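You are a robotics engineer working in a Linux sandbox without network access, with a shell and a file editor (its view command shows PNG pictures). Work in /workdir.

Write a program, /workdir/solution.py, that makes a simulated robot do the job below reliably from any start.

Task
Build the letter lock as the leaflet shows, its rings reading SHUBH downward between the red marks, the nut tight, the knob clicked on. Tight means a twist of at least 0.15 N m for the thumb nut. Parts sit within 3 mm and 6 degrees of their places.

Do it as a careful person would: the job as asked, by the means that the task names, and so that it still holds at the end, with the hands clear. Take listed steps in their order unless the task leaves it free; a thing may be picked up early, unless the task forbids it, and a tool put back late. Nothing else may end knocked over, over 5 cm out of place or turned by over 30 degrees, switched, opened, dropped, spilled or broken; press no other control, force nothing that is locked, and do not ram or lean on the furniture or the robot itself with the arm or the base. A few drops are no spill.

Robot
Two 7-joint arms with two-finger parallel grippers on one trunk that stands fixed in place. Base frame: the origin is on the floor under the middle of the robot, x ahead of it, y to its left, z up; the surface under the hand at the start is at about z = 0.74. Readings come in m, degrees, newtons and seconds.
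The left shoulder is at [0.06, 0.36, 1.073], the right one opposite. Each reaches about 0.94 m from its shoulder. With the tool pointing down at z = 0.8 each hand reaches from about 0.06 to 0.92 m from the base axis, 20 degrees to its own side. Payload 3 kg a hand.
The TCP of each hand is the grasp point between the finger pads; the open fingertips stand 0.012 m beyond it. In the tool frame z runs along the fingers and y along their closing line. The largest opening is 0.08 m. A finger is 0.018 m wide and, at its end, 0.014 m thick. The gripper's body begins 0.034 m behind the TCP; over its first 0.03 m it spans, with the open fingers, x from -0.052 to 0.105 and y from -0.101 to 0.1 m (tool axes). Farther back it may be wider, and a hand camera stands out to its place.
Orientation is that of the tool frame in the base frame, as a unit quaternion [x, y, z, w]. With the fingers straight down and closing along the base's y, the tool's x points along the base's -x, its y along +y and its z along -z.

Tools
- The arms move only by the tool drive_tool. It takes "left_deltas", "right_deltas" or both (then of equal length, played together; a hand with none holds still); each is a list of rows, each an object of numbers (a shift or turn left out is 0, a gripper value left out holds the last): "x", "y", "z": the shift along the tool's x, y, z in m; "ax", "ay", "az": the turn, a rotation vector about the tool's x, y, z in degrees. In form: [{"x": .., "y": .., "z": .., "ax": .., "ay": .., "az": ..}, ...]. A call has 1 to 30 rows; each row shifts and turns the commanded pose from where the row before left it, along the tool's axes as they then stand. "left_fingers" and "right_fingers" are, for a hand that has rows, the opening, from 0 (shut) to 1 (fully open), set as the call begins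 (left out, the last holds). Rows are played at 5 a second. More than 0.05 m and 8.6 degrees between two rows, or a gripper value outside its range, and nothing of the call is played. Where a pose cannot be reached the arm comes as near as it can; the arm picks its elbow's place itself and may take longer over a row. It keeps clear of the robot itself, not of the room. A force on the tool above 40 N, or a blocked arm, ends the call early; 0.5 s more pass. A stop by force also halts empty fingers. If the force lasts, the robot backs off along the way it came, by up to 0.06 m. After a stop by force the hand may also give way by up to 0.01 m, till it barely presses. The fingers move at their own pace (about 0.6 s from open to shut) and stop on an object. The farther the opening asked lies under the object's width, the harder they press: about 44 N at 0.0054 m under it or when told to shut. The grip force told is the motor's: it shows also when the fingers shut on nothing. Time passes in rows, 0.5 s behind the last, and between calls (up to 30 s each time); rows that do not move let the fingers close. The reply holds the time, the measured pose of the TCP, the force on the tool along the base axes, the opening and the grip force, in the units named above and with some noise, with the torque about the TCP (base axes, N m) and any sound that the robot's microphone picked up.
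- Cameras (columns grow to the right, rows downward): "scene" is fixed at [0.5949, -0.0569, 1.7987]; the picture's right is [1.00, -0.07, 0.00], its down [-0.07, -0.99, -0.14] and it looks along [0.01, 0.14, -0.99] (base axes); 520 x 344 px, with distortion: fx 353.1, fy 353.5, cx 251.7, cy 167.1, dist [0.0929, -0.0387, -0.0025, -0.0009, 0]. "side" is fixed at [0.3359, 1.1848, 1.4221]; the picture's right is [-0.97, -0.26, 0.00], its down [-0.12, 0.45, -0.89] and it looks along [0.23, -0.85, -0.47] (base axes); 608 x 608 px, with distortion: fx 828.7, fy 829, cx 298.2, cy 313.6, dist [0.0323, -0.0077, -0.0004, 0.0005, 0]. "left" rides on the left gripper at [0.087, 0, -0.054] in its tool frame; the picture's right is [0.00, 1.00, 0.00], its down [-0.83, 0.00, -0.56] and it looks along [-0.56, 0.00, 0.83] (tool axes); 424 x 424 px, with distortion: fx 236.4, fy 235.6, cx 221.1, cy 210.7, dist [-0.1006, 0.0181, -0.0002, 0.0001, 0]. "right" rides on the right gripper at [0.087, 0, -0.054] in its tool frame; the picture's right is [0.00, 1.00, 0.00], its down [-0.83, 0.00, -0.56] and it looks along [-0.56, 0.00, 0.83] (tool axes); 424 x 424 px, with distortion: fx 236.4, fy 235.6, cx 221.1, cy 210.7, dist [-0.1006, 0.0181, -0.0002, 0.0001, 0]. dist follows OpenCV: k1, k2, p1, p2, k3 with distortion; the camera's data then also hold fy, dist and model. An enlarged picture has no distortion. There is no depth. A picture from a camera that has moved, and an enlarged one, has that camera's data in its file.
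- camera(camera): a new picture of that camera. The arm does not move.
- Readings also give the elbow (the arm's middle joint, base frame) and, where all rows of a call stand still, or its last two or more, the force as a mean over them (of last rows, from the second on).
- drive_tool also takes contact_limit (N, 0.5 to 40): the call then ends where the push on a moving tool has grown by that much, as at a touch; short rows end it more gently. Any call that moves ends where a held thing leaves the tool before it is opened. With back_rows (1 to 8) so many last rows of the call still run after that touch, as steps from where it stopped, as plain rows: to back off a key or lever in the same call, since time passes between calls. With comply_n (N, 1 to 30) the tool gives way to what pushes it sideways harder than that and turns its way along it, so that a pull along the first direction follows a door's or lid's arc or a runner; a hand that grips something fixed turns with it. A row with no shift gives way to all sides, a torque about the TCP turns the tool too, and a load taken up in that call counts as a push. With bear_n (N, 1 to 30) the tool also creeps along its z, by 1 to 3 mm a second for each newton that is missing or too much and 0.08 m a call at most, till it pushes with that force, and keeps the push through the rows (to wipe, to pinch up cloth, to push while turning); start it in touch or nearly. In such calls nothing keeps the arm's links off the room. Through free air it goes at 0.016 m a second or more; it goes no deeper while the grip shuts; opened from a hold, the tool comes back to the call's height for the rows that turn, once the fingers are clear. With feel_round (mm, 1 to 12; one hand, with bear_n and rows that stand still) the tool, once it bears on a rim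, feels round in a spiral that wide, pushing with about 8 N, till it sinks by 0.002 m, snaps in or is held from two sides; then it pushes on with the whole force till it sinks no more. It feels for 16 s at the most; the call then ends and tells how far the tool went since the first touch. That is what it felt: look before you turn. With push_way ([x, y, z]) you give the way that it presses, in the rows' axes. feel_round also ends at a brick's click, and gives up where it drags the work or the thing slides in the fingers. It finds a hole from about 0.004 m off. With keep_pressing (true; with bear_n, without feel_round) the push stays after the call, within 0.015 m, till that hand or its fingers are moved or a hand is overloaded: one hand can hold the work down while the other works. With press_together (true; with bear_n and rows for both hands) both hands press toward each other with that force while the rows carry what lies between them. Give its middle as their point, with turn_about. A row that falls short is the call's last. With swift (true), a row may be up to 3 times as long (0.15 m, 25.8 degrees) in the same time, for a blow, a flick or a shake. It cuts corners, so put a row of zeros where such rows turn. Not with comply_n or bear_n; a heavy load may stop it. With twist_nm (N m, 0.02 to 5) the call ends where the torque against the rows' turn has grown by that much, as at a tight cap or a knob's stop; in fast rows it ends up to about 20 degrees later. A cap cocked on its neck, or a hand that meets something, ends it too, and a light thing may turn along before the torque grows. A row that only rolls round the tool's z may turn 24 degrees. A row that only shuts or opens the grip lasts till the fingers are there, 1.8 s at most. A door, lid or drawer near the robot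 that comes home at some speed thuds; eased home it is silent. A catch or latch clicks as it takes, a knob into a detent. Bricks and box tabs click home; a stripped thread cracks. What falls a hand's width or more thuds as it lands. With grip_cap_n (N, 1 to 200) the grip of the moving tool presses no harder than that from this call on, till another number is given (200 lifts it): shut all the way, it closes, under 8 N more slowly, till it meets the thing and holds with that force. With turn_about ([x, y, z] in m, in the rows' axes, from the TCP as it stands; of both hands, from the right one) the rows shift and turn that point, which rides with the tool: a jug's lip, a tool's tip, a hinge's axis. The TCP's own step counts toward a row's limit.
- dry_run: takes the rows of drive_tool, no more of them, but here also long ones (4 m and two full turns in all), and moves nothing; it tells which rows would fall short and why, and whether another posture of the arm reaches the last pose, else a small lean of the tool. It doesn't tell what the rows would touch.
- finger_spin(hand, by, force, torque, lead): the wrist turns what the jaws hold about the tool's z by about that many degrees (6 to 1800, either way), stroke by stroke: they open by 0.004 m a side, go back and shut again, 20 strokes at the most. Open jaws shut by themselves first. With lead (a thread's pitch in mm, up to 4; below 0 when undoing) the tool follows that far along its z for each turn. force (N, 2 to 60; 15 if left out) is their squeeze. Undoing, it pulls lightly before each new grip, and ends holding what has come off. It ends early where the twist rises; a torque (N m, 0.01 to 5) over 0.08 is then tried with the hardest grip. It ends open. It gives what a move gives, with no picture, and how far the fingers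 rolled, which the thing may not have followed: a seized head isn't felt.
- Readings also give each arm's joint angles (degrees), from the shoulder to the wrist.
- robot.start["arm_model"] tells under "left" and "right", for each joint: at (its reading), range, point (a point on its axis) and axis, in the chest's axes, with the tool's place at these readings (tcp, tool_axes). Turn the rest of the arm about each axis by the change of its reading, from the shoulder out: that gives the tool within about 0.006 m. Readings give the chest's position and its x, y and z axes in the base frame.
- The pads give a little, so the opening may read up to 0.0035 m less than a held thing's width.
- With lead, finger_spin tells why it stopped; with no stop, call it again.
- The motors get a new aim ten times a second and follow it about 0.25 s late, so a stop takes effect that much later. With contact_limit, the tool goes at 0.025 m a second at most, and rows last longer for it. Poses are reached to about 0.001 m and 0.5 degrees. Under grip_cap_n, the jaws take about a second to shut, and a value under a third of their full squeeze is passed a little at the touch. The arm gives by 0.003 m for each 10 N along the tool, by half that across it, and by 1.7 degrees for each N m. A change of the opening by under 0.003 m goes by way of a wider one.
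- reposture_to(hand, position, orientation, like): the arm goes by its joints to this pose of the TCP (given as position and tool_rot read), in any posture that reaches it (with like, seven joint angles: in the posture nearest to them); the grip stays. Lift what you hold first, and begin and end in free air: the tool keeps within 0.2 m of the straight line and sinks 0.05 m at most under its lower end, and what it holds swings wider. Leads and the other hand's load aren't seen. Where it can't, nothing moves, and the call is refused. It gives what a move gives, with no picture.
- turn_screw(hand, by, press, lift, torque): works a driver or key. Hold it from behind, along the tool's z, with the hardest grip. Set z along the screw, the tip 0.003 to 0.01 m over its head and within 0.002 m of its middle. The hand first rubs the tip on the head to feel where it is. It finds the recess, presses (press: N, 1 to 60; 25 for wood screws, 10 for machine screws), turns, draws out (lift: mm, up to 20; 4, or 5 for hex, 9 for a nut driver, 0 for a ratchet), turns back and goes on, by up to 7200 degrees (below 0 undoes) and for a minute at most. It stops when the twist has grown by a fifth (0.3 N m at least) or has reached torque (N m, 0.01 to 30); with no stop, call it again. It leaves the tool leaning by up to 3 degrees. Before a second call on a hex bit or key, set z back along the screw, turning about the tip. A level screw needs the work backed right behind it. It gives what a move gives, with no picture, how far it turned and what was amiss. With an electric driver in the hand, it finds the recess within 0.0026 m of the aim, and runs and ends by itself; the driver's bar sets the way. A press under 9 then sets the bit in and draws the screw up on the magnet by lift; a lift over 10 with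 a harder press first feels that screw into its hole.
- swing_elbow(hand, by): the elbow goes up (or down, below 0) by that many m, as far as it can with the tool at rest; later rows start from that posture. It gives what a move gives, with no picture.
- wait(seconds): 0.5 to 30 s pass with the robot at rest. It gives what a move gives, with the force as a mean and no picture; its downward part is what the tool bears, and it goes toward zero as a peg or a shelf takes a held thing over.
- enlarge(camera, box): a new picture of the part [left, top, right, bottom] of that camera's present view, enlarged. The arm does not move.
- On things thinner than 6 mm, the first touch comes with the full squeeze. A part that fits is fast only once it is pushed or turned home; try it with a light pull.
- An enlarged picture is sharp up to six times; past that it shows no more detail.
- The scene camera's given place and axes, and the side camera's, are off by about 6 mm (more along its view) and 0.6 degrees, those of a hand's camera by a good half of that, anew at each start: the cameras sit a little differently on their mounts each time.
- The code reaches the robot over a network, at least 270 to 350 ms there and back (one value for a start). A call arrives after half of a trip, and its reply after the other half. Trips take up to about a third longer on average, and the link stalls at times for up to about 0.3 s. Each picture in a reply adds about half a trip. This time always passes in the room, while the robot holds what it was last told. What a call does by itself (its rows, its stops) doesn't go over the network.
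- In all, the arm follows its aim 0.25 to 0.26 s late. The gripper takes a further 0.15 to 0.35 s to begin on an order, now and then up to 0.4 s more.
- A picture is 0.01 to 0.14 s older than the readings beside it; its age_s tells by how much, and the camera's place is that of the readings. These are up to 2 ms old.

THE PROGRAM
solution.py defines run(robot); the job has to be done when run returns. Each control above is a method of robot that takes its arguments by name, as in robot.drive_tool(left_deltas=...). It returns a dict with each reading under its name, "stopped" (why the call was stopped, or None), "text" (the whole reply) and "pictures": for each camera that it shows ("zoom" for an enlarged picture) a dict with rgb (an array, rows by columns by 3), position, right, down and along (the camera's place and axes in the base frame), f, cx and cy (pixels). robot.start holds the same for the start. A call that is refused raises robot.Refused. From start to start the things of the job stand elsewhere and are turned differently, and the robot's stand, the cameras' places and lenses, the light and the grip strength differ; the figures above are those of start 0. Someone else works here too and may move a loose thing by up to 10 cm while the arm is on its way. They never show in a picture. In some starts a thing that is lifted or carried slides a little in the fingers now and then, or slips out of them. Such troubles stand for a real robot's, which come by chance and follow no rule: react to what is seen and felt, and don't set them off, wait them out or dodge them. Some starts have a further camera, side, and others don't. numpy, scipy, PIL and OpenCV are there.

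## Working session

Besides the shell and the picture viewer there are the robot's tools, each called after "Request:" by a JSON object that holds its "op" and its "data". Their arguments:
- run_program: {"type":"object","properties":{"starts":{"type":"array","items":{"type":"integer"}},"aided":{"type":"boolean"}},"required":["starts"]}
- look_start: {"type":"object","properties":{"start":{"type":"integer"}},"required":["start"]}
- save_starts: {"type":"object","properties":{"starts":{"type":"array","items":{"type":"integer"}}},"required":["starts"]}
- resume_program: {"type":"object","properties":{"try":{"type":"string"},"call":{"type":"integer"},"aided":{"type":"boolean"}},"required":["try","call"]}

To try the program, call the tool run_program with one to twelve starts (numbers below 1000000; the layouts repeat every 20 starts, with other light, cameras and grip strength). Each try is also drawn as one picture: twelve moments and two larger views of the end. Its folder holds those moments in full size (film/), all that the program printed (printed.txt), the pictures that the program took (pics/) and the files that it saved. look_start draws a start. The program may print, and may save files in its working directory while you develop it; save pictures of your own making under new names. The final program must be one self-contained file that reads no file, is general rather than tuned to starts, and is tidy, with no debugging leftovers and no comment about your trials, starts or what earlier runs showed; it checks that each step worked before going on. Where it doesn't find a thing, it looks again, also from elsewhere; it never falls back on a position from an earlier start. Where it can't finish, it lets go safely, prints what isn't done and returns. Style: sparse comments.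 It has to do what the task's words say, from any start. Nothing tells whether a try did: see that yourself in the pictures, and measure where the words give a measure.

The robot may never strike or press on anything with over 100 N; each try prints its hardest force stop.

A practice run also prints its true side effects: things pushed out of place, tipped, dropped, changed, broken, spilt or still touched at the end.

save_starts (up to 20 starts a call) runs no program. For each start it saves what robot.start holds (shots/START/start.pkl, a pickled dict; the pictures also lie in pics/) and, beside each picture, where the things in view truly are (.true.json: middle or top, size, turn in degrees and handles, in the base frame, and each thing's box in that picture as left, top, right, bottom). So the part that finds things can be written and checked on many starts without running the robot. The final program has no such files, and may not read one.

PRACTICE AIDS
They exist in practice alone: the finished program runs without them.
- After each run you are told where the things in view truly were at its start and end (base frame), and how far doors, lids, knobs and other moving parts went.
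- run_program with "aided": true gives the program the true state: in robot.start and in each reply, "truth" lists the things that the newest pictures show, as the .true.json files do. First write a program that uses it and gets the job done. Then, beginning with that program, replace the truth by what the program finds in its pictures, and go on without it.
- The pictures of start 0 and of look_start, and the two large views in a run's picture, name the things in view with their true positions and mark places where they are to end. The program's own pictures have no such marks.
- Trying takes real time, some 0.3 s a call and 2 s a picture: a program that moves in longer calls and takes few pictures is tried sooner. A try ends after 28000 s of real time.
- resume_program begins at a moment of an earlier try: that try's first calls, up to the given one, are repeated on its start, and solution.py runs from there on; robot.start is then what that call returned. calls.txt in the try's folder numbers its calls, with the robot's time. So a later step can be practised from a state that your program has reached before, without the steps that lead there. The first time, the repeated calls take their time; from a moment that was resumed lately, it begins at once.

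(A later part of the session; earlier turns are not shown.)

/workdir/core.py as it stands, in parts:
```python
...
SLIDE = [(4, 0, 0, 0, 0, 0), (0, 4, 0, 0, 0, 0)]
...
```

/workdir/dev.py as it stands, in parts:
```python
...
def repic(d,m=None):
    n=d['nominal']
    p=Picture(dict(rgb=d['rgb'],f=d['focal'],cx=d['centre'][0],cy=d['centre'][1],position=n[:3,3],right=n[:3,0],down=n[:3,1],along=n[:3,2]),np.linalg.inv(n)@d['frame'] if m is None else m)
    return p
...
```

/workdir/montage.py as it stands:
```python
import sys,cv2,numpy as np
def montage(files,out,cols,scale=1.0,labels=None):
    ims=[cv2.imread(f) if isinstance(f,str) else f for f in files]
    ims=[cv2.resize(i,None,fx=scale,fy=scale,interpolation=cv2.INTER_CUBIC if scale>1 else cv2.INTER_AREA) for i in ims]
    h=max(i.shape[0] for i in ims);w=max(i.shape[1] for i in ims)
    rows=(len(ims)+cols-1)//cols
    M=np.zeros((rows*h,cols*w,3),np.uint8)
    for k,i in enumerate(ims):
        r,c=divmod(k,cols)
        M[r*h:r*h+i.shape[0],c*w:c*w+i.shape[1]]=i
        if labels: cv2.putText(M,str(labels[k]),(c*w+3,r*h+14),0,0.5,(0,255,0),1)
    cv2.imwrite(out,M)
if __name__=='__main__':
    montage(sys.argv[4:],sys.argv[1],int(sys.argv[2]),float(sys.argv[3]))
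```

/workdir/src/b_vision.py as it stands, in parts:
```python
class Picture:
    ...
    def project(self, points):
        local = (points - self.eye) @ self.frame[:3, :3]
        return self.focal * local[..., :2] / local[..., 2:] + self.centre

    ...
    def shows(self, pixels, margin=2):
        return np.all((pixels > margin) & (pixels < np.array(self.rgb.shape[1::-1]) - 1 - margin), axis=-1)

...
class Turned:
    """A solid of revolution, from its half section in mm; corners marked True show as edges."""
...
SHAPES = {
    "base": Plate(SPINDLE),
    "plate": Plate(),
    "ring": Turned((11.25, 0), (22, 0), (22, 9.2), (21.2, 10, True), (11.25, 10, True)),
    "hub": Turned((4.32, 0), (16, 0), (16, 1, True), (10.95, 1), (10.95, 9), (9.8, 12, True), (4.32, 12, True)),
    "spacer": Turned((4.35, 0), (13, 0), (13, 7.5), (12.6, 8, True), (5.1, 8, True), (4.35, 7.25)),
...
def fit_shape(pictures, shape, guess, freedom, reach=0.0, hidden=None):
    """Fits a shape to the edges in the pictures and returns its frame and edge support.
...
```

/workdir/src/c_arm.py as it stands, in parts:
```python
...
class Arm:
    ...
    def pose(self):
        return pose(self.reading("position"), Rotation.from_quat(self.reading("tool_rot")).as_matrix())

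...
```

```bash
cd /workdir && cat src/bb_parts.py src/c_arm.py && cat t_survey.py dev.py t_read.py
```

```text
SLIDE = [(4, 0, 0, 0, 0, 0), (0, 4, 0, 0, 0, 0)]
RISE = [(0, 0, 1, 0, 0, 0)]
SPIN = [(0, 0, 0, 0, 0, 3)]
DISC = Turned((0, 0), (23.7, 0), (23.7, 8, True), (0, 8))
# Metal of each part, with the radius and height (mm) of a circle on which it shows.
FACES = {"base": ("brass", 18, 8), "plate": ("brass", 18, 8), "ring": ("brass", 16, 10), "hub": ("steel", 7, 12),
         "bar": ("steel", 1.5, 96), "spacer": ("copper", 9, 8), "nut": ("brass", 10, 15), "knob": ("brass", 4, 24)}
STANDS = {"base": 0.006, "plate": 0.009, "bar": 0.004}
# The letters round a ring, anticlockwise from above, as strokes in mm.
LETTERS = {
    "U": [(-2.5, 8), (-2.5, 3.5), (-1.8, 2.1), (0, 1.7), (1.8, 2.1), (2.5, 3.5), (2.5, 8)],
    "D": [(-2.5, 1.7), (-2.5, 7.9), (0.3, 7.9), (2.2, 6.9), (2.9, 4.8), (2.2, 2.7), (0.3, 1.7), (-2.5, 1.7)],
    "B": [(-2.5, 4.9), (1.2, 4.9), (2.4, 5.7), (2.4, 7.1), (1.2, 7.9), (-2.5, 7.9), (-2.5, 1.7), (1.4, 1.7),
          (2.8, 2.5), (2.8, 4), (1.2, 4.9)],
    "L": [(-1.9, 8), (-1.9, 1.7), (2.5, 1.7)],
    "S": [(2.3, 6.9), (1.5, 7.8), (0, 8), (-1.7, 7.7), (-2.3, 6.6), (-1.6, 5.4), (1.7, 4.3), (2.5, 3.1), (1.8, 1.9),
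          (0, 1.6), (-1.8, 1.9), (-2.5, 3)],
    "A": [(-2.8, 1.5), (0, 8), (2.8, 1.5), (2, 3.5), (-2, 3.5)],
    "H": [(-2.5, 8), (-2.5, 1.6), (-2.5, 4.9), (2.5, 4.9), (2.5, 8), (2.5, 1.6)],
    "K": [(-2.6, 8), (-2.6, 1.6), (-2.6, 4), (2.4, 8), (-0.7, 5.3), (2.7, 1.6)],
}


class Part:
    def __init__(self, kind, frame, support=1.0):
        self.kind, self.frame, self.support, self.shape = kind, frame, support, SHAPES[kind]

    @property
    def middle(self):
        return apply(self.frame, self.shape.height / 2 * UP)

    @property
    def cloud(self):
        return apply(self.frame, self.shape.cloud)

    def overlaps(self, other):
        return (np.linalg.norm(self.cloud[:, :2] - other.middle[:2], axis=1).min() < 0.6 * other.shape.radius
                or gap(self.middle, other.middle) < 0.7 * (self.shape.radius + other.shape.radius))


def purpleness(rgb):
    """About 0.5 for brass, 1 for steel, copper and wood and 1.6 for the mat, in warm and in cold light."""
    r, g, b = np.moveaxis(np.asarray(rgb, float) + 1, -1, 0)
    return r * b / g ** 2


def is_mat(rgb):
    return (purpleness(rgb) > 1.28) & (rgb[..., 2] > 0.72 * rgb[..., 1]) & (rgb[..., 0] > 1.25 * rgb[..., 1])


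def is_metal(rgb, metal):
    purple, pale = purpleness(rgb), (rgb[2] + 1.0) / (rgb[0] + 1.0)
    return rgb[0] > 245 and rgb[1] > 215 or {"brass": purple < 0.8, "steel": 0.8 < purple < 1.25 and pale > 0.6,
                                             "copper": 0.75 < purple < 1.5 and pale < 0.55}[metal]


def likely_spots(picture, shape, z, axes=np.eye(3), blocks=4):
    """Frames at which the shape's edges stand out in the picture, best first."""
    size = picture.rgb.shape[0] / blocks
    reach, middle, found = int(size / 2) + 3, axes @ (shape.height / 2 * UP), []
    for block in np.ndindex(blocks, blocks):
        pixel = (np.array(block) + 0.5) * size
        frame = pose(picture.ground(pixel, z + middle[2]) - middle, axes)
        scores = picture.match(*picture.trace(frame, shape.edges(apply(np.linalg.inv(frame), picture.eye))), reach)
        for row, column in np.argwhere((scores > 0.25) & (scores == cv2.dilate(scores, np.ones((15, 15), np.uint8)))):
            place = picture.ground(pixel + [column - reach, row - reach], z + middle[2]) - middle
            found.append((scores[row, column], pose(place, axes)))
    return [frame for _, frame in sorted(found, key=lambda spot: -spot[0])]


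def find_parts(picture, kinds, levels, rise=RISE):
    """The upright parts of these kinds that stand whole in the picture, at one of the levels."""
    found = []
    for kind in kinds:
        shape, flat = SHAPES[kind], kind in ("base", "plate")
        metal, radius, height = FACES[kind]
        fitted = []
        for level in levels[:1] if kind in STANDS else levels:
            tried = []
            spots = likely_spots(picture, DISC if flat else shape, level + STANDS.get(kind, 0),
                                 blocks=6 if kind == "bar" else 4)
            for frame in spots[:60]:
                part = Part(kind, frame)
                if (len(tried) >= 12 or any(gap(frame[:3, 3], place) < 0.008 for place in tried)
                        or any(other.overlaps(part) for other in found if not (flat and other.kind == "base"))
                        or not is_metal(picture.colour(apply(frame, circle(radius, height, 24) * MM)), metal)):
                    continue
                tried.append(frame[:3, 3])
                if flat:
                    frame = max((frame @ pose(axes=turn("z", a)) for a in range(0, 360, 4)),
                                key=lambda turned: edge_support(picture, SHAPES["plate"], turned))
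                part = Part(kind, *fit_shape([picture], shape, frame, SLIDE + rise + SPIN * flat))
                whole = picture.shows(picture.project(part.cloud)).mean()
                if part.support > 0.45 and whole > 0.9:
                    fitted.append(part)
        found += distinct(fitted)
    return found


def distinct(parts):
    kept = []
    for part in sorted(parts, key=lambda part: -part.support):
        if not any(other.overlaps(part) for other in kept):
            kept.append(part)
    return kept


def letter_band():
    """The letters as they lie round a ring: two columns a degree from the middle of the first, six rows a mm."""
    band = np.zeros((240, 2880), np.uint8)
    for slot, strokes in enumerate(LETTERS.values()):
        corners = np.array(strokes) * [8 * np.degrees(1 / 22), -24] + [180 + 360 * slot, 240]
        cv2.polylines(band, [np.round(corners).astype(np.int32)], False, 255, 31)
    return np.roll(cv2.resize(band, (720, 60), interpolation=cv2.INTER_AREA), -45, axis=1).astype(np.float32)


def read_ring(picture, frame, top=9.0):
    """The bearing of the ring's first letter, and by how much that reading beats any other."""
    facing = bearing(picture.eye - frame[:3, 3])
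    angles = np.radians(facing + np.arange(-120, 121) / 2)
    heights = (59.5 - np.arange(60)) / 6
    rows = (heights > 1.2) & (heights < top - 0.5)
    points = np.stack([np.c_[22.1 * np.cos(angles), 22.1 * np.sin(angles), np.full(len(angles), h)]
                       for h in heights[rows]])
    seen = picture.sample(picture.rgb, picture.project(points * MM + frame[:3, 3])).mean(axis=2) + 1
    paper = cv2.blur(cv2.dilate(seen, np.ones((1, 41), np.uint8)), (41, 9))
    band = np.tile(letter_band()[rows], 2)[:, :720 + len(angles) - 1]
    scores = cv2.matchTemplate(band, (1 - seen / paper).astype(np.float32), cv2.TM_CCOEFF_NORMED)[0]
    best = scores.argmax()
    return wrap(facing - (best + 120) / 2), scores[best] - np.roll(scores, -best)[30:-30].max()


class Chain:
    """One arm's kinematics, for many poses at once."""

    def __init__(self, start, side):
        model = start["arm_model"][side]
        chest = pose(start["chest position"], np.array(start["chest axes"]).T)
        self.zero = np.array(model["at"])
        self.low, self.high = np.array(model["range"]).T
        self.points = apply(chest, np.array(model["point"]))
        self.axes = unit(np.array(model["axis"]) @ chest[:3, :3].T)
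        self.tool = chest @ pose(model["tcp"], Rotation.from_matrix(np.array(model["tool_axes"]).T).as_matrix())

    def forward(self, joints):
        frames, points, axes = np.tile(np.eye(4), (len(joints), 1, 1)), [], []
        for point, axis, angles in zip(self.points, self.axes, (joints - self.zero).T):
            points.append(frames[:, :3, :3] @ point + frames[:, :3, 3])
            axes.append(frames[:, :3, :3] @ axis)
            link = np.tile(np.eye(4), (len(joints), 1, 1))
            link[:, :3, :3] = rotation(np.outer(angles, axis))
            link[:, :3, 3] = point - link[:, :3, :3] @ point
            frames = frames @ link
        return frames @ self.tool, np.stack(points, axis=1), np.stack(axes, axis=1)

    def inverse(self, goals):
        """Elbow-up joint angles for the goals, and their strain: under 1 is well within reach."""
        goals = np.array(goals)
        joints = np.tile([0.0, 30, 0, 100, 0, 50, 0], (len(goals), 1))
        frames, points, axes = self.forward(joints)
        swing = bearing((goals[:, :3, 3] - self.points[0]).T) - bearing((frames[:, :3, 3] - self.points[0]).T)
        roll = bearing(goals[:, :3, 1].T) - bearing(frames[:, :3, 1].T) - swing
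        middle = (self.low[6] + self.high[6]) / 2
        joints[:, 0] = wrap(swing * np.sign(axes[:, 0, 2]))
        joints[:, 6] = wrap(roll * np.sign(axes[:, 6, 2]) - middle) + middle
        low = np.maximum(self.low, [-180, -180, 0, 30, -180, 0, -360])
        high = np.minimum(self.high, [180, 180, 0, 180, 180, 180, 360])
        for _ in range(25):
            frames, points, axes = self.forward(joints)
            twist = np.radians(rotation_vector(goals[:, :3, :3] @ frames[:, :3, :3].transpose(0, 2, 1)))
            error = np.c_[goals[:, :3, 3] - frames[:, :3, 3], 0.3 * twist]
            jacobian = np.concatenate([np.cross(axes, frames[:, None, :3, 3] - points), 0.3 * axes], axis=2)
            jacobian[:, 2] = 0
            normal = jacobian @ jacobian.transpose(0, 2, 1) + 1e-4 * np.eye(7)
            step = np.degrees(np.linalg.solve(normal, jacobian @ error[..., None]))[..., 0]
            joints = np.clip(joints + step / np.maximum(1, np.abs(step).max(axis=1, keepdims=True) / 20), low, high)
        to_limit = np.minimum(joints - self.low, self.high - joints).min(axis=1)
        strain = np.max([(80 - joints[:, 3]) / 35, (40 - joints[:, 5]) / 22, (25 - to_limit) / 18,
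                         np.linalg.norm(error, axis=1) / MM], axis=0)
        return joints, np.maximum(strain, 0)


class Arm:
    CAMERA = pose([0.087, 0, -0.054], turn("y", -34.3) @ turn("z", 90))

    def __init__(self, robot, side):
        self.robot, self.side = robot, side
        self.chain = Chain(robot.start, side)
        self.lens = robot.start["pictures"][side]
        self.mounting = np.eye(4)
        self.reply = robot.start
        self.aim = self.pose
        self.home = pose([0.42, 0.46 if side == "left" else -0.46, 1.05], tool_axes(0, 0))
        self.load = np.empty((0, 3))

    def reading(self, name):
        return np.array(self.reply[f"{self.side}_{name}"])

    @property
    def pose(self):
        return pose(self.reading("position"), Rotation.from_quat(self.reading("tool_rot")).as_matrix())

    @property
    def opening(self):
        return float(self.reading("opening"))

    @property
    def camera(self):
        return self.CAMERA @ self.mounting

    def follow(self, frames, opening=None, rest=0, step=0.04, swing=7.5, **options):
        """Drives the tool through the frames and returns why it was stopped, if it was."""
        path = [self.aim]
        for frame in frames:
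            start = path[-1]
            shift, twist = frame[:3, 3] - start[:3, 3], rotation_vector(frame[:3, :3] @ start[:3, :3].T)
            count = int(max(np.linalg.norm(shift) / step, np.linalg.norm(twist) / swing)) + 1
            path += [pose(start[:3, 3] + shift * share, rotation(twist * share) @ start[:3, :3])
                     for share in np.arange(1, count + 1) / count]
        path += path[-1:] * rest
        rows = []
        for start, end in zip(path, path[1:]):
            change = np.linalg.inv(start) @ end
            values = np.r_[change[:3, 3], rotation_vector(change[:3, :3])]
            rows.append(dict(zip(("x", "y", "z", "ax", "ay", "az"), values.round(6).tolist())))
        if opening is not None:
            options[f"{self.side}_fingers"] = float(np.clip(opening / MAX_OPENING, 0, 1))
        for first in range(0, len(rows), 30):
            self.reply = self.robot.drive_tool(**{f"{self.side}_deltas": rows[first:first + 30]}, **options)
            if self.reply["stopped"]:
                self.aim = self.nearest_on(path[first:first + 31])
                break
        else:
            self.aim = path[-1]
        if self.off(self.aim) > 0.004:
            self.aim = self.pose
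        return self.reply["stopped"]

    def off(self, frame):
        """How far the tool is from a frame, a degree counting as 4 mm."""
        miss = np.linalg.inv(frame) @ self.pose
        return max(np.linalg.norm(miss[:3, 3]), 4 * MM * np.linalg.norm(rotation_vector(miss[:3, :3])))

    def nearest_on(self, path):
        """Where a stop has left the commanded pose: on the path, as far along as the tool got."""
        if np.allclose(path[0][:3, :3], path[-1][:3, :3], atol=1e-4):
            places = np.vstack([np.linspace(a[:3, 3], b[:3, 3], 50) for a, b in zip(path, path[1:])])
            return pose(places[np.linalg.norm(places - self.pose[:3, 3], axis=1).argmin()], path[0][:3, :3])
        return self.pose

    def move(self, frames, **options):
        stopped = self.follow(frames, **options)
        if stopped:
            raise Trouble(f"the {self.side} arm was stopped: {stopped}")

    def settle(self, goal, within=0.0005):
        for _ in range(5):
            miss = goal[:3, 3] - self.pose[:3, 3]
            if np.linalg.norm(miss) < within:
                return
            self.aim = shifted(goal, -0.7 * miss)
            self.move([goal], rest=1)

    def set_fingers(self, opening):
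        self.move([], opening=opening, rest=6)

    def raised(self, frame, floor):
        """The frame lifted till the hand and its load are above the floor."""
        lowest = apply(frame, np.vstack([box_corners(hand_boxes(MAX_OPENING)), self.load]))[:, 2].min()
        return shifted(frame, max(0.0, floor - lowest) * UP)

    def travel(self, goal, floor, opening=None):
        """Goes up, and along an easy way for the joints to the goal or the point over it that clears the floor."""
        start, goal = self.raised(self.aim, floor), self.raised(goal, floor)
        if start[2, 3] > self.aim[2, 3] + 0.003:
            self.move([start], step=0.025)
        joints = self.chain.inverse([start, goal])[0]
        shares = np.linspace(0, 1, int(np.abs(joints[1] - joints[0]).max() / 5) + 2)
        model = self.chain.forward(joints[0] + np.outer(shares, joints[1] - joints[0]))[0]
        ends = np.array([np.r_[(want[:3, 3] - got[:3, 3]) / MM, rotation_vector(want[:3, :3] @ got[:3, :3].T)]
                         for want, got in ((start, model[0]), (goal, model[-1]))])
        path = [self.raised(nudged(frame, [1 - share, share] @ ends), floor) for frame, share in zip(model, shares)]
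        self.move(path[1:], opening=opening, rest=1)
        if np.linalg.norm(self.aim - goal) > 1e-6:
            self.move([goal], rest=1)
        if np.linalg.norm(self.pose[:3, 3] - goal[:3, 3]) > 0.006:
            raise Trouble(f"the {self.side} arm did not get to its place")

    def look(self, place, half):
        """An enlarged picture of what lies within half of the place."""
        local = apply(np.linalg.inv(self.pose @ self.camera), place)
        flat = local[:2] / local[2] + max(half / local[2], 0.14) * np.array([[-1, -1], [1, 1], [-1, 1], [1, -1]])
        square = np.sum(flat ** 2, axis=1, keepdims=True)
        k1, k2 = self.lens["dist"][:2]
        pixels = self.lens["f"] * flat * (1 + k1 * square + k2 * square ** 2) + [self.lens["cx"], self.lens["cy"]]
        box = np.clip([pixels.min(axis=0), pixels.max(axis=0)], 0, np.array(self.lens["rgb"].shape[1::-1]) - 1)
        if np.min(box[1] - box[0]) < 20:
            raise Trouble("the place is out of the camera's view")
        data = self.robot.enlarge(camera=self.side, box=[int(v) for v in box.ravel()])["pictures"]["zoom"]
        return Picture(data, self.mounting)

    def viewpoint(self, place, distance, yaw, lean, rise=0.0):
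        """The tool frame that shows the place rise degrees above the middle of the camera's view."""
        camera = pose(axes=tool_axes(yaw, lean)) @ self.camera
        sight = camera[:3, :3] @ turn("x", rise) @ UP
        return pose(place - distance * sight - camera[:3, 3], tool_axes(yaw, lean)), sight

    def best_viewpoint(self, place, distance, wanted=-UP, rise=0.0, yaws=range(-120, 121, 15)):
        views = [self.viewpoint(place, distance, yaw, lean, rise) for yaw in yaws for lean in range(-20, 41, 10)]
        frames, sights = (np.array(column) for column in zip(*views))
        strain = self.chain.inverse(frames)[1]
        cost = (angle_between(sights, wanted) + 0.05 * angle_between(frames[:, :3, 1], self.aim[:3, 1])
                + 10 * np.minimum(strain, 50) + 500 * (strain > 1))
        return frames[cost.argmin()]


import pickle
def run(robot):
    arms={s:Arm(robot,s) for s in ('left','right')}
    mat=TABLE_Z+MAT_THICKNESS;floor=mat+CLEARANCE
    out=dict(tiles=[],cal={},truth=[])
    for a in arms.values(): a.travel(a.home,floor)
    T={}
    for t in robot.start['truth']: T.setdefault(t['name'],[]).append(np.array(t['centre']))
    out['truth']=robot.start['truth']
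    for side,ys in (('left',(0.42,0.21,0.0)),('right',(-0.42,-0.21))):
        a=arms[side]
        for i,y in enumerate(ys):
            for x in (0.55,0.78)[::1-2*(i%2)]:
                P=np.array([x,y,mat])
                f,c=a.best_viewpoint(P,0.34,rise=8)
                a.travel(f,floor);pic=a.look(P,0.145);out['tiles'].append((side,P,pic.__dict__|dict(gx=0,gy=0,grain=0)))
        kind,name=(('hub','steel hub') if side=='left' else ('ring','letter ring'))
        P=min(T[name],key=lambda p:gap(p,a.chain.points[0]));g=pose(np.r_[P[:2]+.003,mat])
        pics=[];s=1 if side=='left' else -1
        for yaw,lean,d,rise in ((-70,0,.22,0),(-70,30,.22,0),(0,10,.34,25),(0,-10,.22,-20),(70,0,.22,0),(85,40,.2,-15),(85,40,.33,20)):
            f,_=a.viewpoint(P,d,s*yaw,lean,rise);st=a.chain.inverse([a.raised(f,floor)])[1][0]
            if st>1: print('skip',yaw,lean,st);continue
            a.travel(f,floor);pics.append(a.look(P,SHAPES[kind].radius+.012))
        m,fr,sc=fit_mounting(pics,SHAPES[kind],g,np.eye(4));a.mounting=m;out['cal'][side]=m
        out['cal'+side]=[p.__dict__|dict(gx=0,gy=0,grain=0) for p in pics],g
        print(side,(m[:3,3]/MM).round(1),rotation_vector(m[:3,:3]).round(2),(fr[:3,3]/MM).round(1),P,round(sc,2),a.reading('joint angles'))
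        tp=pose(np.r_[T['lock spindle'][0][:2]+[-0.02,0.36*s],mat+0.02],tool_axes(0,0))
        a.travel(tp,floor,opening=0.02);a.move([tp]);r=a.follow([shifted(tp,-0.012*UP)],step=0.0005,contact_limit=2)
        print('touch',r,a.pose[2,3]-0.012,a.reading('ft_force'))
        a.travel(a.home,floor,opening=0.08);print(a.reading('joint angles'),a.reply['time_s'])
    pickle.dump(out,open('survey.pkl','wb'))
from core import *
import pickle,time,sys,glob
from montage import montage
np.set_printoptions(precision=2,suppress=True,linewidth=200)
def repic(d,m=None):
    n=d['nominal']
    p=Picture(dict(rgb=d['rgb'],f=d['focal'],cx=d['centre'][0],cy=d['centre'][1],position=n[:3,3],right=n[:3,0],down=n[:3,1],along=n[:3,2]),np.linalg.inv(n)@d['frame'] if m is None else m)
    return p
def overlay(pic,items,s=1,hidden=None):
    im=cv2.resize(pic.rgb[...,::-1],None,fx=s,fy=s,interpolation=cv2.INTER_CUBIC)
    for shape,frame in items:
        e=visible_edges(pic,shape,frame,hidden)
        for p in pic.project(apply(frame,e[0])): cv2.circle(im,tuple(np.round(((p+.5)*s-.5)*4).astype(int)),3,(0,255,0),-1,cv2.LINE_AA,2)
    return im
NAMES={'steel hub':'hub','letter ring':'ring','copper spacer':'spacer','shackle bar':'bar','end plate':'plate','thumb nut':'nut','bar knob':'knob','lock spindle':'base'}
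from dev import *
c=np.load('cal0.npy')[1];M=nudged(np.eye(4),c)
out=pickle.load(open('runs/004_start0/rings.pkl','rb'));r=[]
for yaw,t,d in out:
    pic=Picture(d,M);g=pose(np.r_[t['centre'][:2],.7585])
    f,s=fit_shape([pic],SHAPES['ring'],g,SLIDE+RISE,reach=.004)
    b,m=read_ring(pic,f);r.append((wrap(b-t['yaw']-22.5),m,s,90-angle_between(pic.eye-f[:3,3],UP)))
r=np.array(r);print(r.min(0),r.max(0),r.mean(0),r.std(0))
for s in (1,8,17,19):
    o=pickle.load(open(f'runs/007_start{s}/survey.pkl','rb'));t0=time.time();A=[]
    for side,P,d in o['tiles']: A+=find_parts(repic(d,o['cal'][side]),list(FACES),[.7585,.74])
    A=distinct(A);print(s,round(time.time()-t0),sorted((p.kind,round(p.support,2),round(p.frame[2,3]*1000)) for p in A))
```

```bash
cd /workdir && ls; ls runs; ls start0/pics; python3 -c "
import pickle
d=pickle.load(open('shots/0/start.pkl','rb'))
print(d.keys())
print(d['text'])
"; cat shots/0/pics/000_scene.true.json | head -c 3000; nproc
```

```text
__pycache__
band.npy
build.sh
cal0.npy
core.py
dev.py
fit0.py
kin.py
lib.py
montage.py
pics
prof.py
runs
shots
solution.py
src
start0
t_col.py
t_det.py
t_glyph.py
t_read.py
t_survey.py
unwrap.py
v
002_start0
003_start0
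004_start0
005_start0
006_start0
007_start1
007_start17
007_start19
007_start8
000_left.json
000_left.png
000_right.json
000_right.png
000_scene.json
000_scene.png
000_side.json
000_side.png
dict_keys(['stopped', 'text', 'time_s', 'left_position', 'left_tool_rot', 'left_ft_force', 'left_ft_torque', 'left_opening', 'left_gripper_force', 'left_joint angles', 'left_elbow', 'right_position', 'right_tool_rot', 'right_ft_force', 'right_ft_torque', 'right_opening', 'right_gripper_force', 'right_joint angles', 'right_elbow', 'chest position', 'chest axes', 'pictures', 'arm_model'])
time_s: 0.0
left_position: [0.5382, 0.2852, 1.1124]
left_tool_rot: [0.0, 1.0, 0.0, 0.0]
left_ft_force: [0.2, 0.7, -0.3]
left_ft_torque: [-0.01, -0.02, -0.03]
left_opening: 0.0801
left_gripper_force: 0.1
left_joint angles: [3.8, -12.6, 4.8, 126.5, 1.1, 66.1, 8.0]
left_elbow: [0.0726, 0.354, 1.3997]
right_position: [0.5343, -0.1454, 1.0191]
right_tool_rot: [0.0, 1.0, 0.0, 0.0]
right_ft_force: [-0.4, -0.4, -0.8]
right_ft_torque: [0.0, -0.01, -0.01]
right_opening: 0.08
right_gripper_force: 0.0
right_joint angles: [19.7, -1.2, 4.6, 128.1, 0.1, 53.1, 24.2]
right_elbow: [0.1286, -0.3263, 1.3898]
chest position: [0.0001, 0.0, 1.0729]
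chest axes: [[1.0, 0.0004, 0.0], [-0.0004, 1.0, 0.0], [0.0, 0.0, 1.0]]
{"time_s": 0.0, "things": [{"name": "steel hub", "centre": [0.564, 0.2, 0.764], "size": [0.032, 0.03, 0.012], "yaw": 131.0, "tilt": 0, "foot_top_z": [0.758, 0.77], "box": [229, 128, 240, 139]}, {"name": "letter ring", "centre": [0.574, -0.037, 0.763], "size": [0.044, 0.044, 0.01], "yaw": -20.0, "tilt": 0, "foot_top_z": [0.758, 0.768], "box": [235, 204, 251, 219]}, {"name": "steel hub", "centre": [0.574, 0.281, 0.764], "size": [0.032, 0.03, 0.012], "yaw": -90.0, "tilt": 0, "foot_top_z": [0.758, 0.77], "box": [230, 103, 241, 112]}, {"name": "letter ring", "centre": [0.574, -0.115, 0.763], "size": [0.044, 0.044, 0.01], "yaw": 110.0, "tilt": 0, "foot_top_z": [0.758, 0.768], "box": [237, 231, 253, 247]}, {"name": "steel hub", "centre": [0.574, 0.349, 0.764], "size": [0.032, 0.03, 0.012], "yaw": -90.0, "tilt": 0, "foot_top_z": [0.758, 0.77], "box": [230, 81, 239, 91]}, {"name": "letter ring", "centre": [0.574, -0.193, 0.763], "size": [0.044, 0.044, 0.01], "yaw": -130.0, "tilt": 0, "foot_top_z": [0.758, 0.768], "box": [244, 259, 254, 275]}, {"name": "steel hub", "centre": [0.629, 0.236, 0.764], "size": [0.032, 0.03, 0.012], "yaw": -122.0, "tilt": 0, "foot_top_z": [0.758, 0.77], "box": [250, 116, 261, 126]}, {"name": "letter ring", "centre": [0.649, -0.076, 0.763], "size": [0.044, 0.044, 0.01], "yaw": 40.0, "tilt": 0, "foot_top_z": [0.758, 0.768], "box": [262, 216, 278, 231]}, {"name": "steel hub", "centre": [0.637, 0.306, 0.764], "size": [0.032, 0.03, 0.012], "yaw": 150.0, "tilt": 0, "foot_top_z": [0.758, 0.77], "box": [251, 93, 261, 103]}, {"name": "letter ring", "centre": [0.649, -0.154, 0.763], "size": [0.044, 0.044, 0.01], "yaw": -70.0, "tilt": 0, "foot_top_z": [0.758, 0.768], "box": [264, 243, 279, 259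]}, {"name": "copper spacer", "centre": [0.464, 0.38, 0.744], "size": [0.026, 0.025, 0.008], "yaw": 6.0, "tilt": 180, "foot_top_z": [0.74, 0.748], "box": [195, 76, 200, 85]}, {"name": "shackle bar", "centre": [0.734, -0.052, 0.811], "size": [0.013, 0.013, 0.096], "yaw": -90.0, "tilt": 0, "foot_top_z": [0.762, 0.859], "box": [296, 210, 304, 215]}, {"name": "end plate", "centre": [0.734, 0.25, 0.771], "size": [0.084, 0.048, 0.008], "yaw": -90.0, "tilt": 0, "foot_top_z": [0.767, 0.775], "box": [281, 98, 297, 126]}, {"name": "thumb nut", "centre": [0.717, -0.112, 0.767], "size": [0.03, 0.03, 0.018], "yaw": 77.0, "tilt": 0, "foot_top_z": [0.758, 0.776], "box": [288, 229, 300, 240]}, {"name": "bar knob", "centre": [0.734, -0.192, 0.771], "size": [0.017, 0.017, 0.026], "yaw": -90.0, "tilt": 0, "foot_top_z": [0.758, 0.784], "box": [299, 259, 306, 266]}, {"name": "lock spindle", "centre": [0.629, 0.095, 0.812], "size": [0.084, 0.048, 0.097], "yaw": -90.0, "tilt": 0, "foot_top_z": [0.764, 0.861], "box": [250, 152, 266, 180]}]}2
```

View /workdir/start0/pics/000_scene.png

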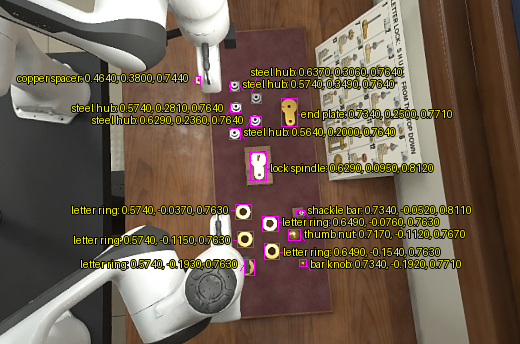

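```bash
cd /workdir && ls -lt v | head -50; python3 - <<'E'
import json,glob
for s in range(20):
    T=json.load(open(f'shots/{s}/pics/000_scene.true.json'))['things']
    d={}
    for t in T: d.setdefault(t['name'],[]).append(t)
    sp=d['lock spindle'][0]['centre']
    def rel(n): 
        return [(round((t['centre'][0]-sp[0])*1000),round((t['centre'][1]-sp[1])*1000),round(t['foot_top_z'][0]*1000),t['tilt']) for t in d.get(n,[])]
    print(s,sp[:2],d['lock spindle'][0]['yaw'],'sp',rel('copper spacer'),'nut',rel('thumb nut'),'knob',rel('bar knob'),len(d.get('steel hub',[])),len(d.get('letter ring',[])))
E
```

```text
total 5680
-rw-r--r-- 1 agent agent  218690 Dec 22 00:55 a.png
-rw-r--r-- 1 agent agent  778812 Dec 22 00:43 b.png
-rw-r--r-- 1 agent agent 4810870 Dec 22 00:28 scenes.png
0 [0.629, 0.095] -90.0 sp [(-165, 285, 740, 180)] nut [(88, -207, 758, 0)] knob [(105, -287, 758, 0)] 5 5
1 [0.729, -0.055] -90.0 sp [(76, 235, 758, 0)] nut [(105, -222, 758, 0)] knob [(103, -267, 758, 0)] 5 5
2 [0.629, 0.045] -90.0 sp [(143, 133, 758, 0)] nut [(88, -218, 758, 0)] knob [(105, -287, 758, 0)] 5 5
3 [0.629, -0.005] -90.0 sp [(-57, 8, 758, 0)] nut [(105, -222, 758, 0)] knob [(105, -287, 758, 0)] 5 5
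4 [0.679, 0.095] -90.0 sp [(-76, 47, 758, 0)] nut [(105, -222, 758, 0)] knob [(105, -287, 758, 0)] 5 5
5 [0.679, -0.055] -90.0 sp [(97, 228, 758, 0)] nut [(125, -207, 758, 0)] knob [(105, -287, 758, 0)] 5 5
6 [0.679, -0.005] -90.0 sp [(93, -22, 758, 0)] nut [(105, -222, 758, 0)] knob [(87, -298, 758, 0)] 5 5
7 [0.629, -0.005] -90.0 sp [(133, 362, 758, 0)] nut [(105, -222, 758, 0)] knob [(110, -303, 758, 0)] 5 5
8 [0.729, 0.095] -90.0 sp [(132, 214, 758, 0)] nut [(105, -222, 758, 0)] knob [(105, -287, 758, 0)] 5 5
9 [0.629, -0.005] -90.0 sp [(147, 199, 758, 0)] nut [(120, -208, 758, 0)] knob [(105, -287, 758, 0)] 5 5
10 [0.629, 0.045] -90.0 sp [(91, -12, 758, 0)] nut [(105, -222, 758, 0)] knob [(105, -287, 758, 0)] 5 5
11 [0.629, -0.055] -90.0 sp [(65, 63, 758, 0)] nut [(105, -222, 758, 0)] knob [(88, -267, 758, 0)] 5 5
12 [0.729, -0.055] -90.0 sp [(-53, 318, 758, 0)] nut [(105, -222, 758, 0)] knob [(105, -287, 758, 0)] 5 5
13 [0.629, -0.005] -90.0 sp [(-103, 78, 758, 0)] nut [(105, -222, 758, 0)] knob [(105, -287, 758, 0)] 5 5
14 [0.679, -0.005] -90.0 sp [(113, 359, 758, 0)] nut [(105, -222, 758, 0)] knob [(105, -287, 758, 0)] 5 5
15 [0.679, 0.045] -90.0 sp [(92, 367, 758, 0)] nut [(105, -222, 758, 0)] knob [(105, -287, 758, 0)] 5 5
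16 [0.629, 0.095] -90.0 sp [(143, 178, 758, 0)] nut [(121, -226, 758, 0)] knob [(105, -287, 758, 0)] 5 5
17 [0.629, -0.005] -90.0 sp [(199, -48, 740, 0)] nut [(105, -222, 758, 0)] knob [(122, -272, 758, 0)] 5 5
18 [0.679, 0.095] -90.0 sp [(126, -50, 758, 0)] nut [(105, -222, 758, 0)] knob [(105, -287, 758, 0)] 5 5
19 [0.729, -0.105] -90.0 sp [(-162, 230, 740, 180)] nut [(105, -222, 758, 0)] knob [(105, -287, 758, 0)] 5 5
```

```bash
cd /workdir && python3 - <<'E'
from dev import *
v=pickle.load(open('runs/006_start0/views.pkl','rb'))
print(type(v),len(v))
print([ (type(x), len(x)) for x in (v if isinstance(v,list) else v.values())][:3])
x=v[0] if isinstance(v,list) else list(v.items())[0]
print([type(a) if not isinstance(a,(str,int,float,tuple)) else a for a in x])
print(ls if 0 else '')
E
ls runs/006_start0 runs/006_start0/pics | head -80; ls runs/00[2-5]*/pics | wc -l
```

```text
<class 'list'> 45
[(<class 'dict'>, 6), (<class 'dict'>, 6), (<class 'dict'>, 6)]
['side', 'name', 'P', 'pic', 'pose', 'view']

runs/006_start0:
calls.txt
film
film.png
pics
printed.txt
solution.py
views.pkl

runs/006_start0/pics:
000_left.json
000_left.png
000_right.json
000_right.png
000_scene.json
000_scene.png
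000_side.json
000_side.png
004_zoom.json
004_zoom.png
007_zoom.json
007_zoom.png
010_zoom.json
010_zoom.png
012_zoom.json
012_zoom.png
015_zoom.json
015_zoom.png
017_zoom.json
017_zoom.png
020_zoom.json
020_zoom.png
022_zoom.json
022_zoom.png
025_zoom.json
025_zoom.png
027_zoom.json
027_zoom.png
030_zoom.json
030_zoom.png
032_zoom.json
032_zoom.png
034_zoom.json
034_zoom.png
037_zoom.json
037_zoom.png
041_zoom.json
041_zoom.png
044_zoom.json
044_zoom.png
046_zoom.json
046_zoom.png
050_zoom.json
050_zoom.png
052_zoom.json
052_zoom.png
055_zoom.json
055_zoom.png
057_zoom.json
057_zoom.png
060_zoom.json
060_zoom.png
062_zoom.json
062_zoom.png
079_zoom.json
079_zoom.png
081_zoom.json
081_zoom.png
084_zoom.json
084_zoom.png
086_zoom.json
086_zoom.png
089_zoom.json
089_zoom.png
091_zoom.json
091_zoom.png
094_zoom.json
094_zoom.png
096_zoom.json
096_zoom.png
187
```

```bash
cd /workdir && python3 - <<'E'
from dev import *
v=pickle.load(open('runs/006_start0/views.pkl','rb'))
ims=[];lab=[]
seen={}
for x in v:
    n=x['name']; seen[n]=seen.get(n,0)+1
    if n in('steel hub','letter ring') and seen[n]>2: continue
    if seen[n]>3: continue
    ims.append(x['pic']['rgb'][...,::-1].copy());lab.append(f"{n} {x['view']}")
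print(len(ims))
montage(ims,'v/a.png',6,0.62,lab)
E
```

```text
30
```

View /workdir/v/a.png

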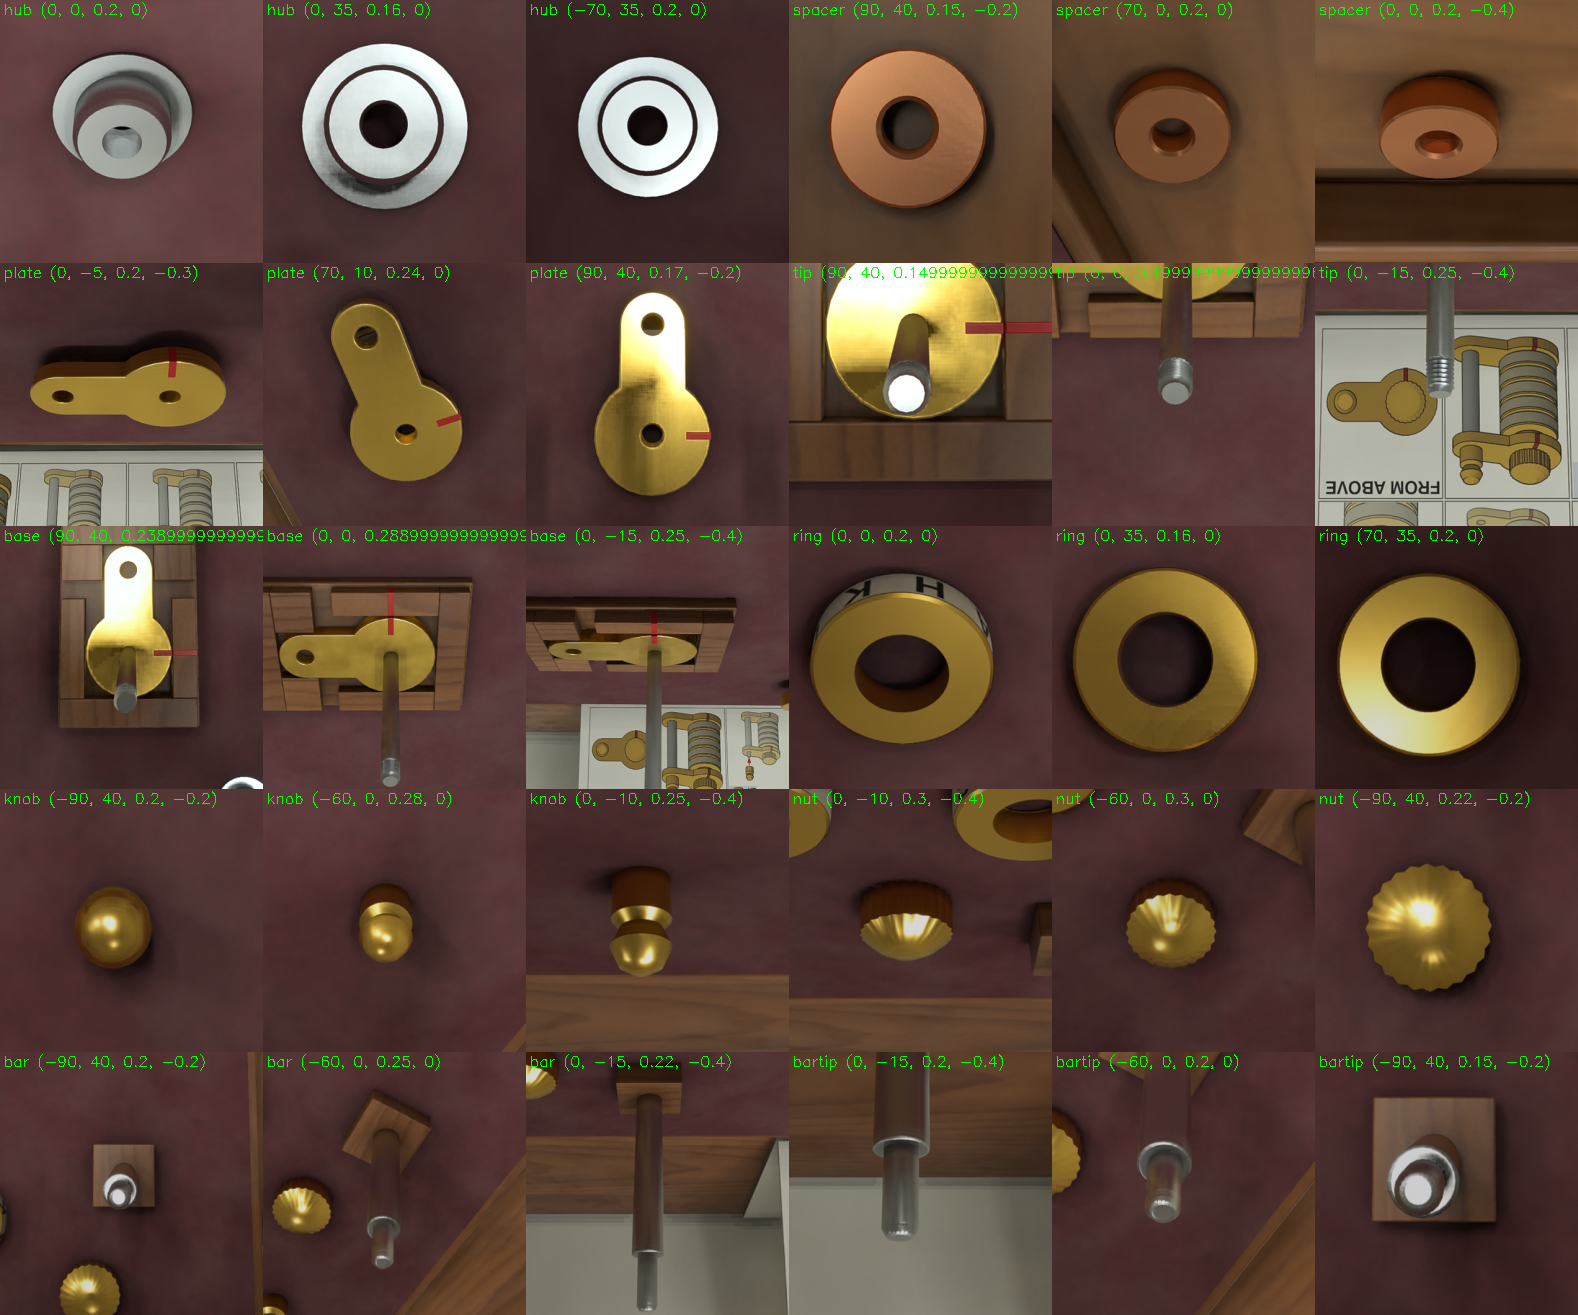

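```bash
cd /workdir && python3 - <<'E'
from dev import *
d=pickle.load(open('shots/0/start.pkl','rb'))
print(d['arm_model']['left']['range'],d['arm_model']['right']['range'])
ims=[]
for s in (1,8,17,19):
    o=pickle.load(open(f'runs/007_start{s}/survey.pkl','rb'))
    T=[t for t in o['truth'] if t['name']=='copper spacer'][0]
    g=pose(np.r_[T['centre'][:2],T['foot_top_z'][0]+.0005*(T['foot_top_z'][0]>.75)])
    for side,P,dd in o['tiles']:
        pic=repic(dd,o['cal'][side]);px=pic.project(g[:3,3])
        if not pic.shows(px,25): continue
        res=[]
        for sh in (SHAPES['spacer'],Turned((4.35,0),(13,0),(13,7.5),(12.9,8,True),(4.6,8,True),(4.35,7.25)),Turned((4.35,0),(13,0),(13,7.5,True),(12.6,8),(5.1,8),(4.35,7.25,True))):
            f,sp=fit_shape([pic],sh,g,SLIDE,reach=.003);res.append(round(sp,2))
        print(s,res,pic.floor)
        x,y=px.astype(int);c=cv2.copyMakeBorder(pic.rgb,40,40,40,40,0)[y:y+80,x:x+80,::-1]
        ims.append(cv2.resize(c,None,fx=3,fy=3,interpolation=cv2.INTER_CUBIC))
montage(ims,'v/a.png',6,1)
E
```

```text
[[-164.0, 164.0], [-99.0, 99.0], [-164.0, 164.0], [6.0, 174.0], [-164.0, 164.0], [-33.0, 179.0], [-209.0, 119.0]] [[-164.0, 164.0], [-99.0, 99.0], [-164.0, 164.0], [6.0, 174.0], [-164.0, 164.0], [-33.0, 179.0], [-209.0, 119.0]]
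1 [0.45, 0.65, 0.72] 2.8554582595825195
8 [0.49, 0.71, 0.79] 2.1574315428733826
17 [0.59, 0.65, 0.7] 2.694734036922455
19 [0.9, 0.79, 0.59] 2.3513203859329224
19 [0.78, 0.78, 0.67] 2.492135316133499
```

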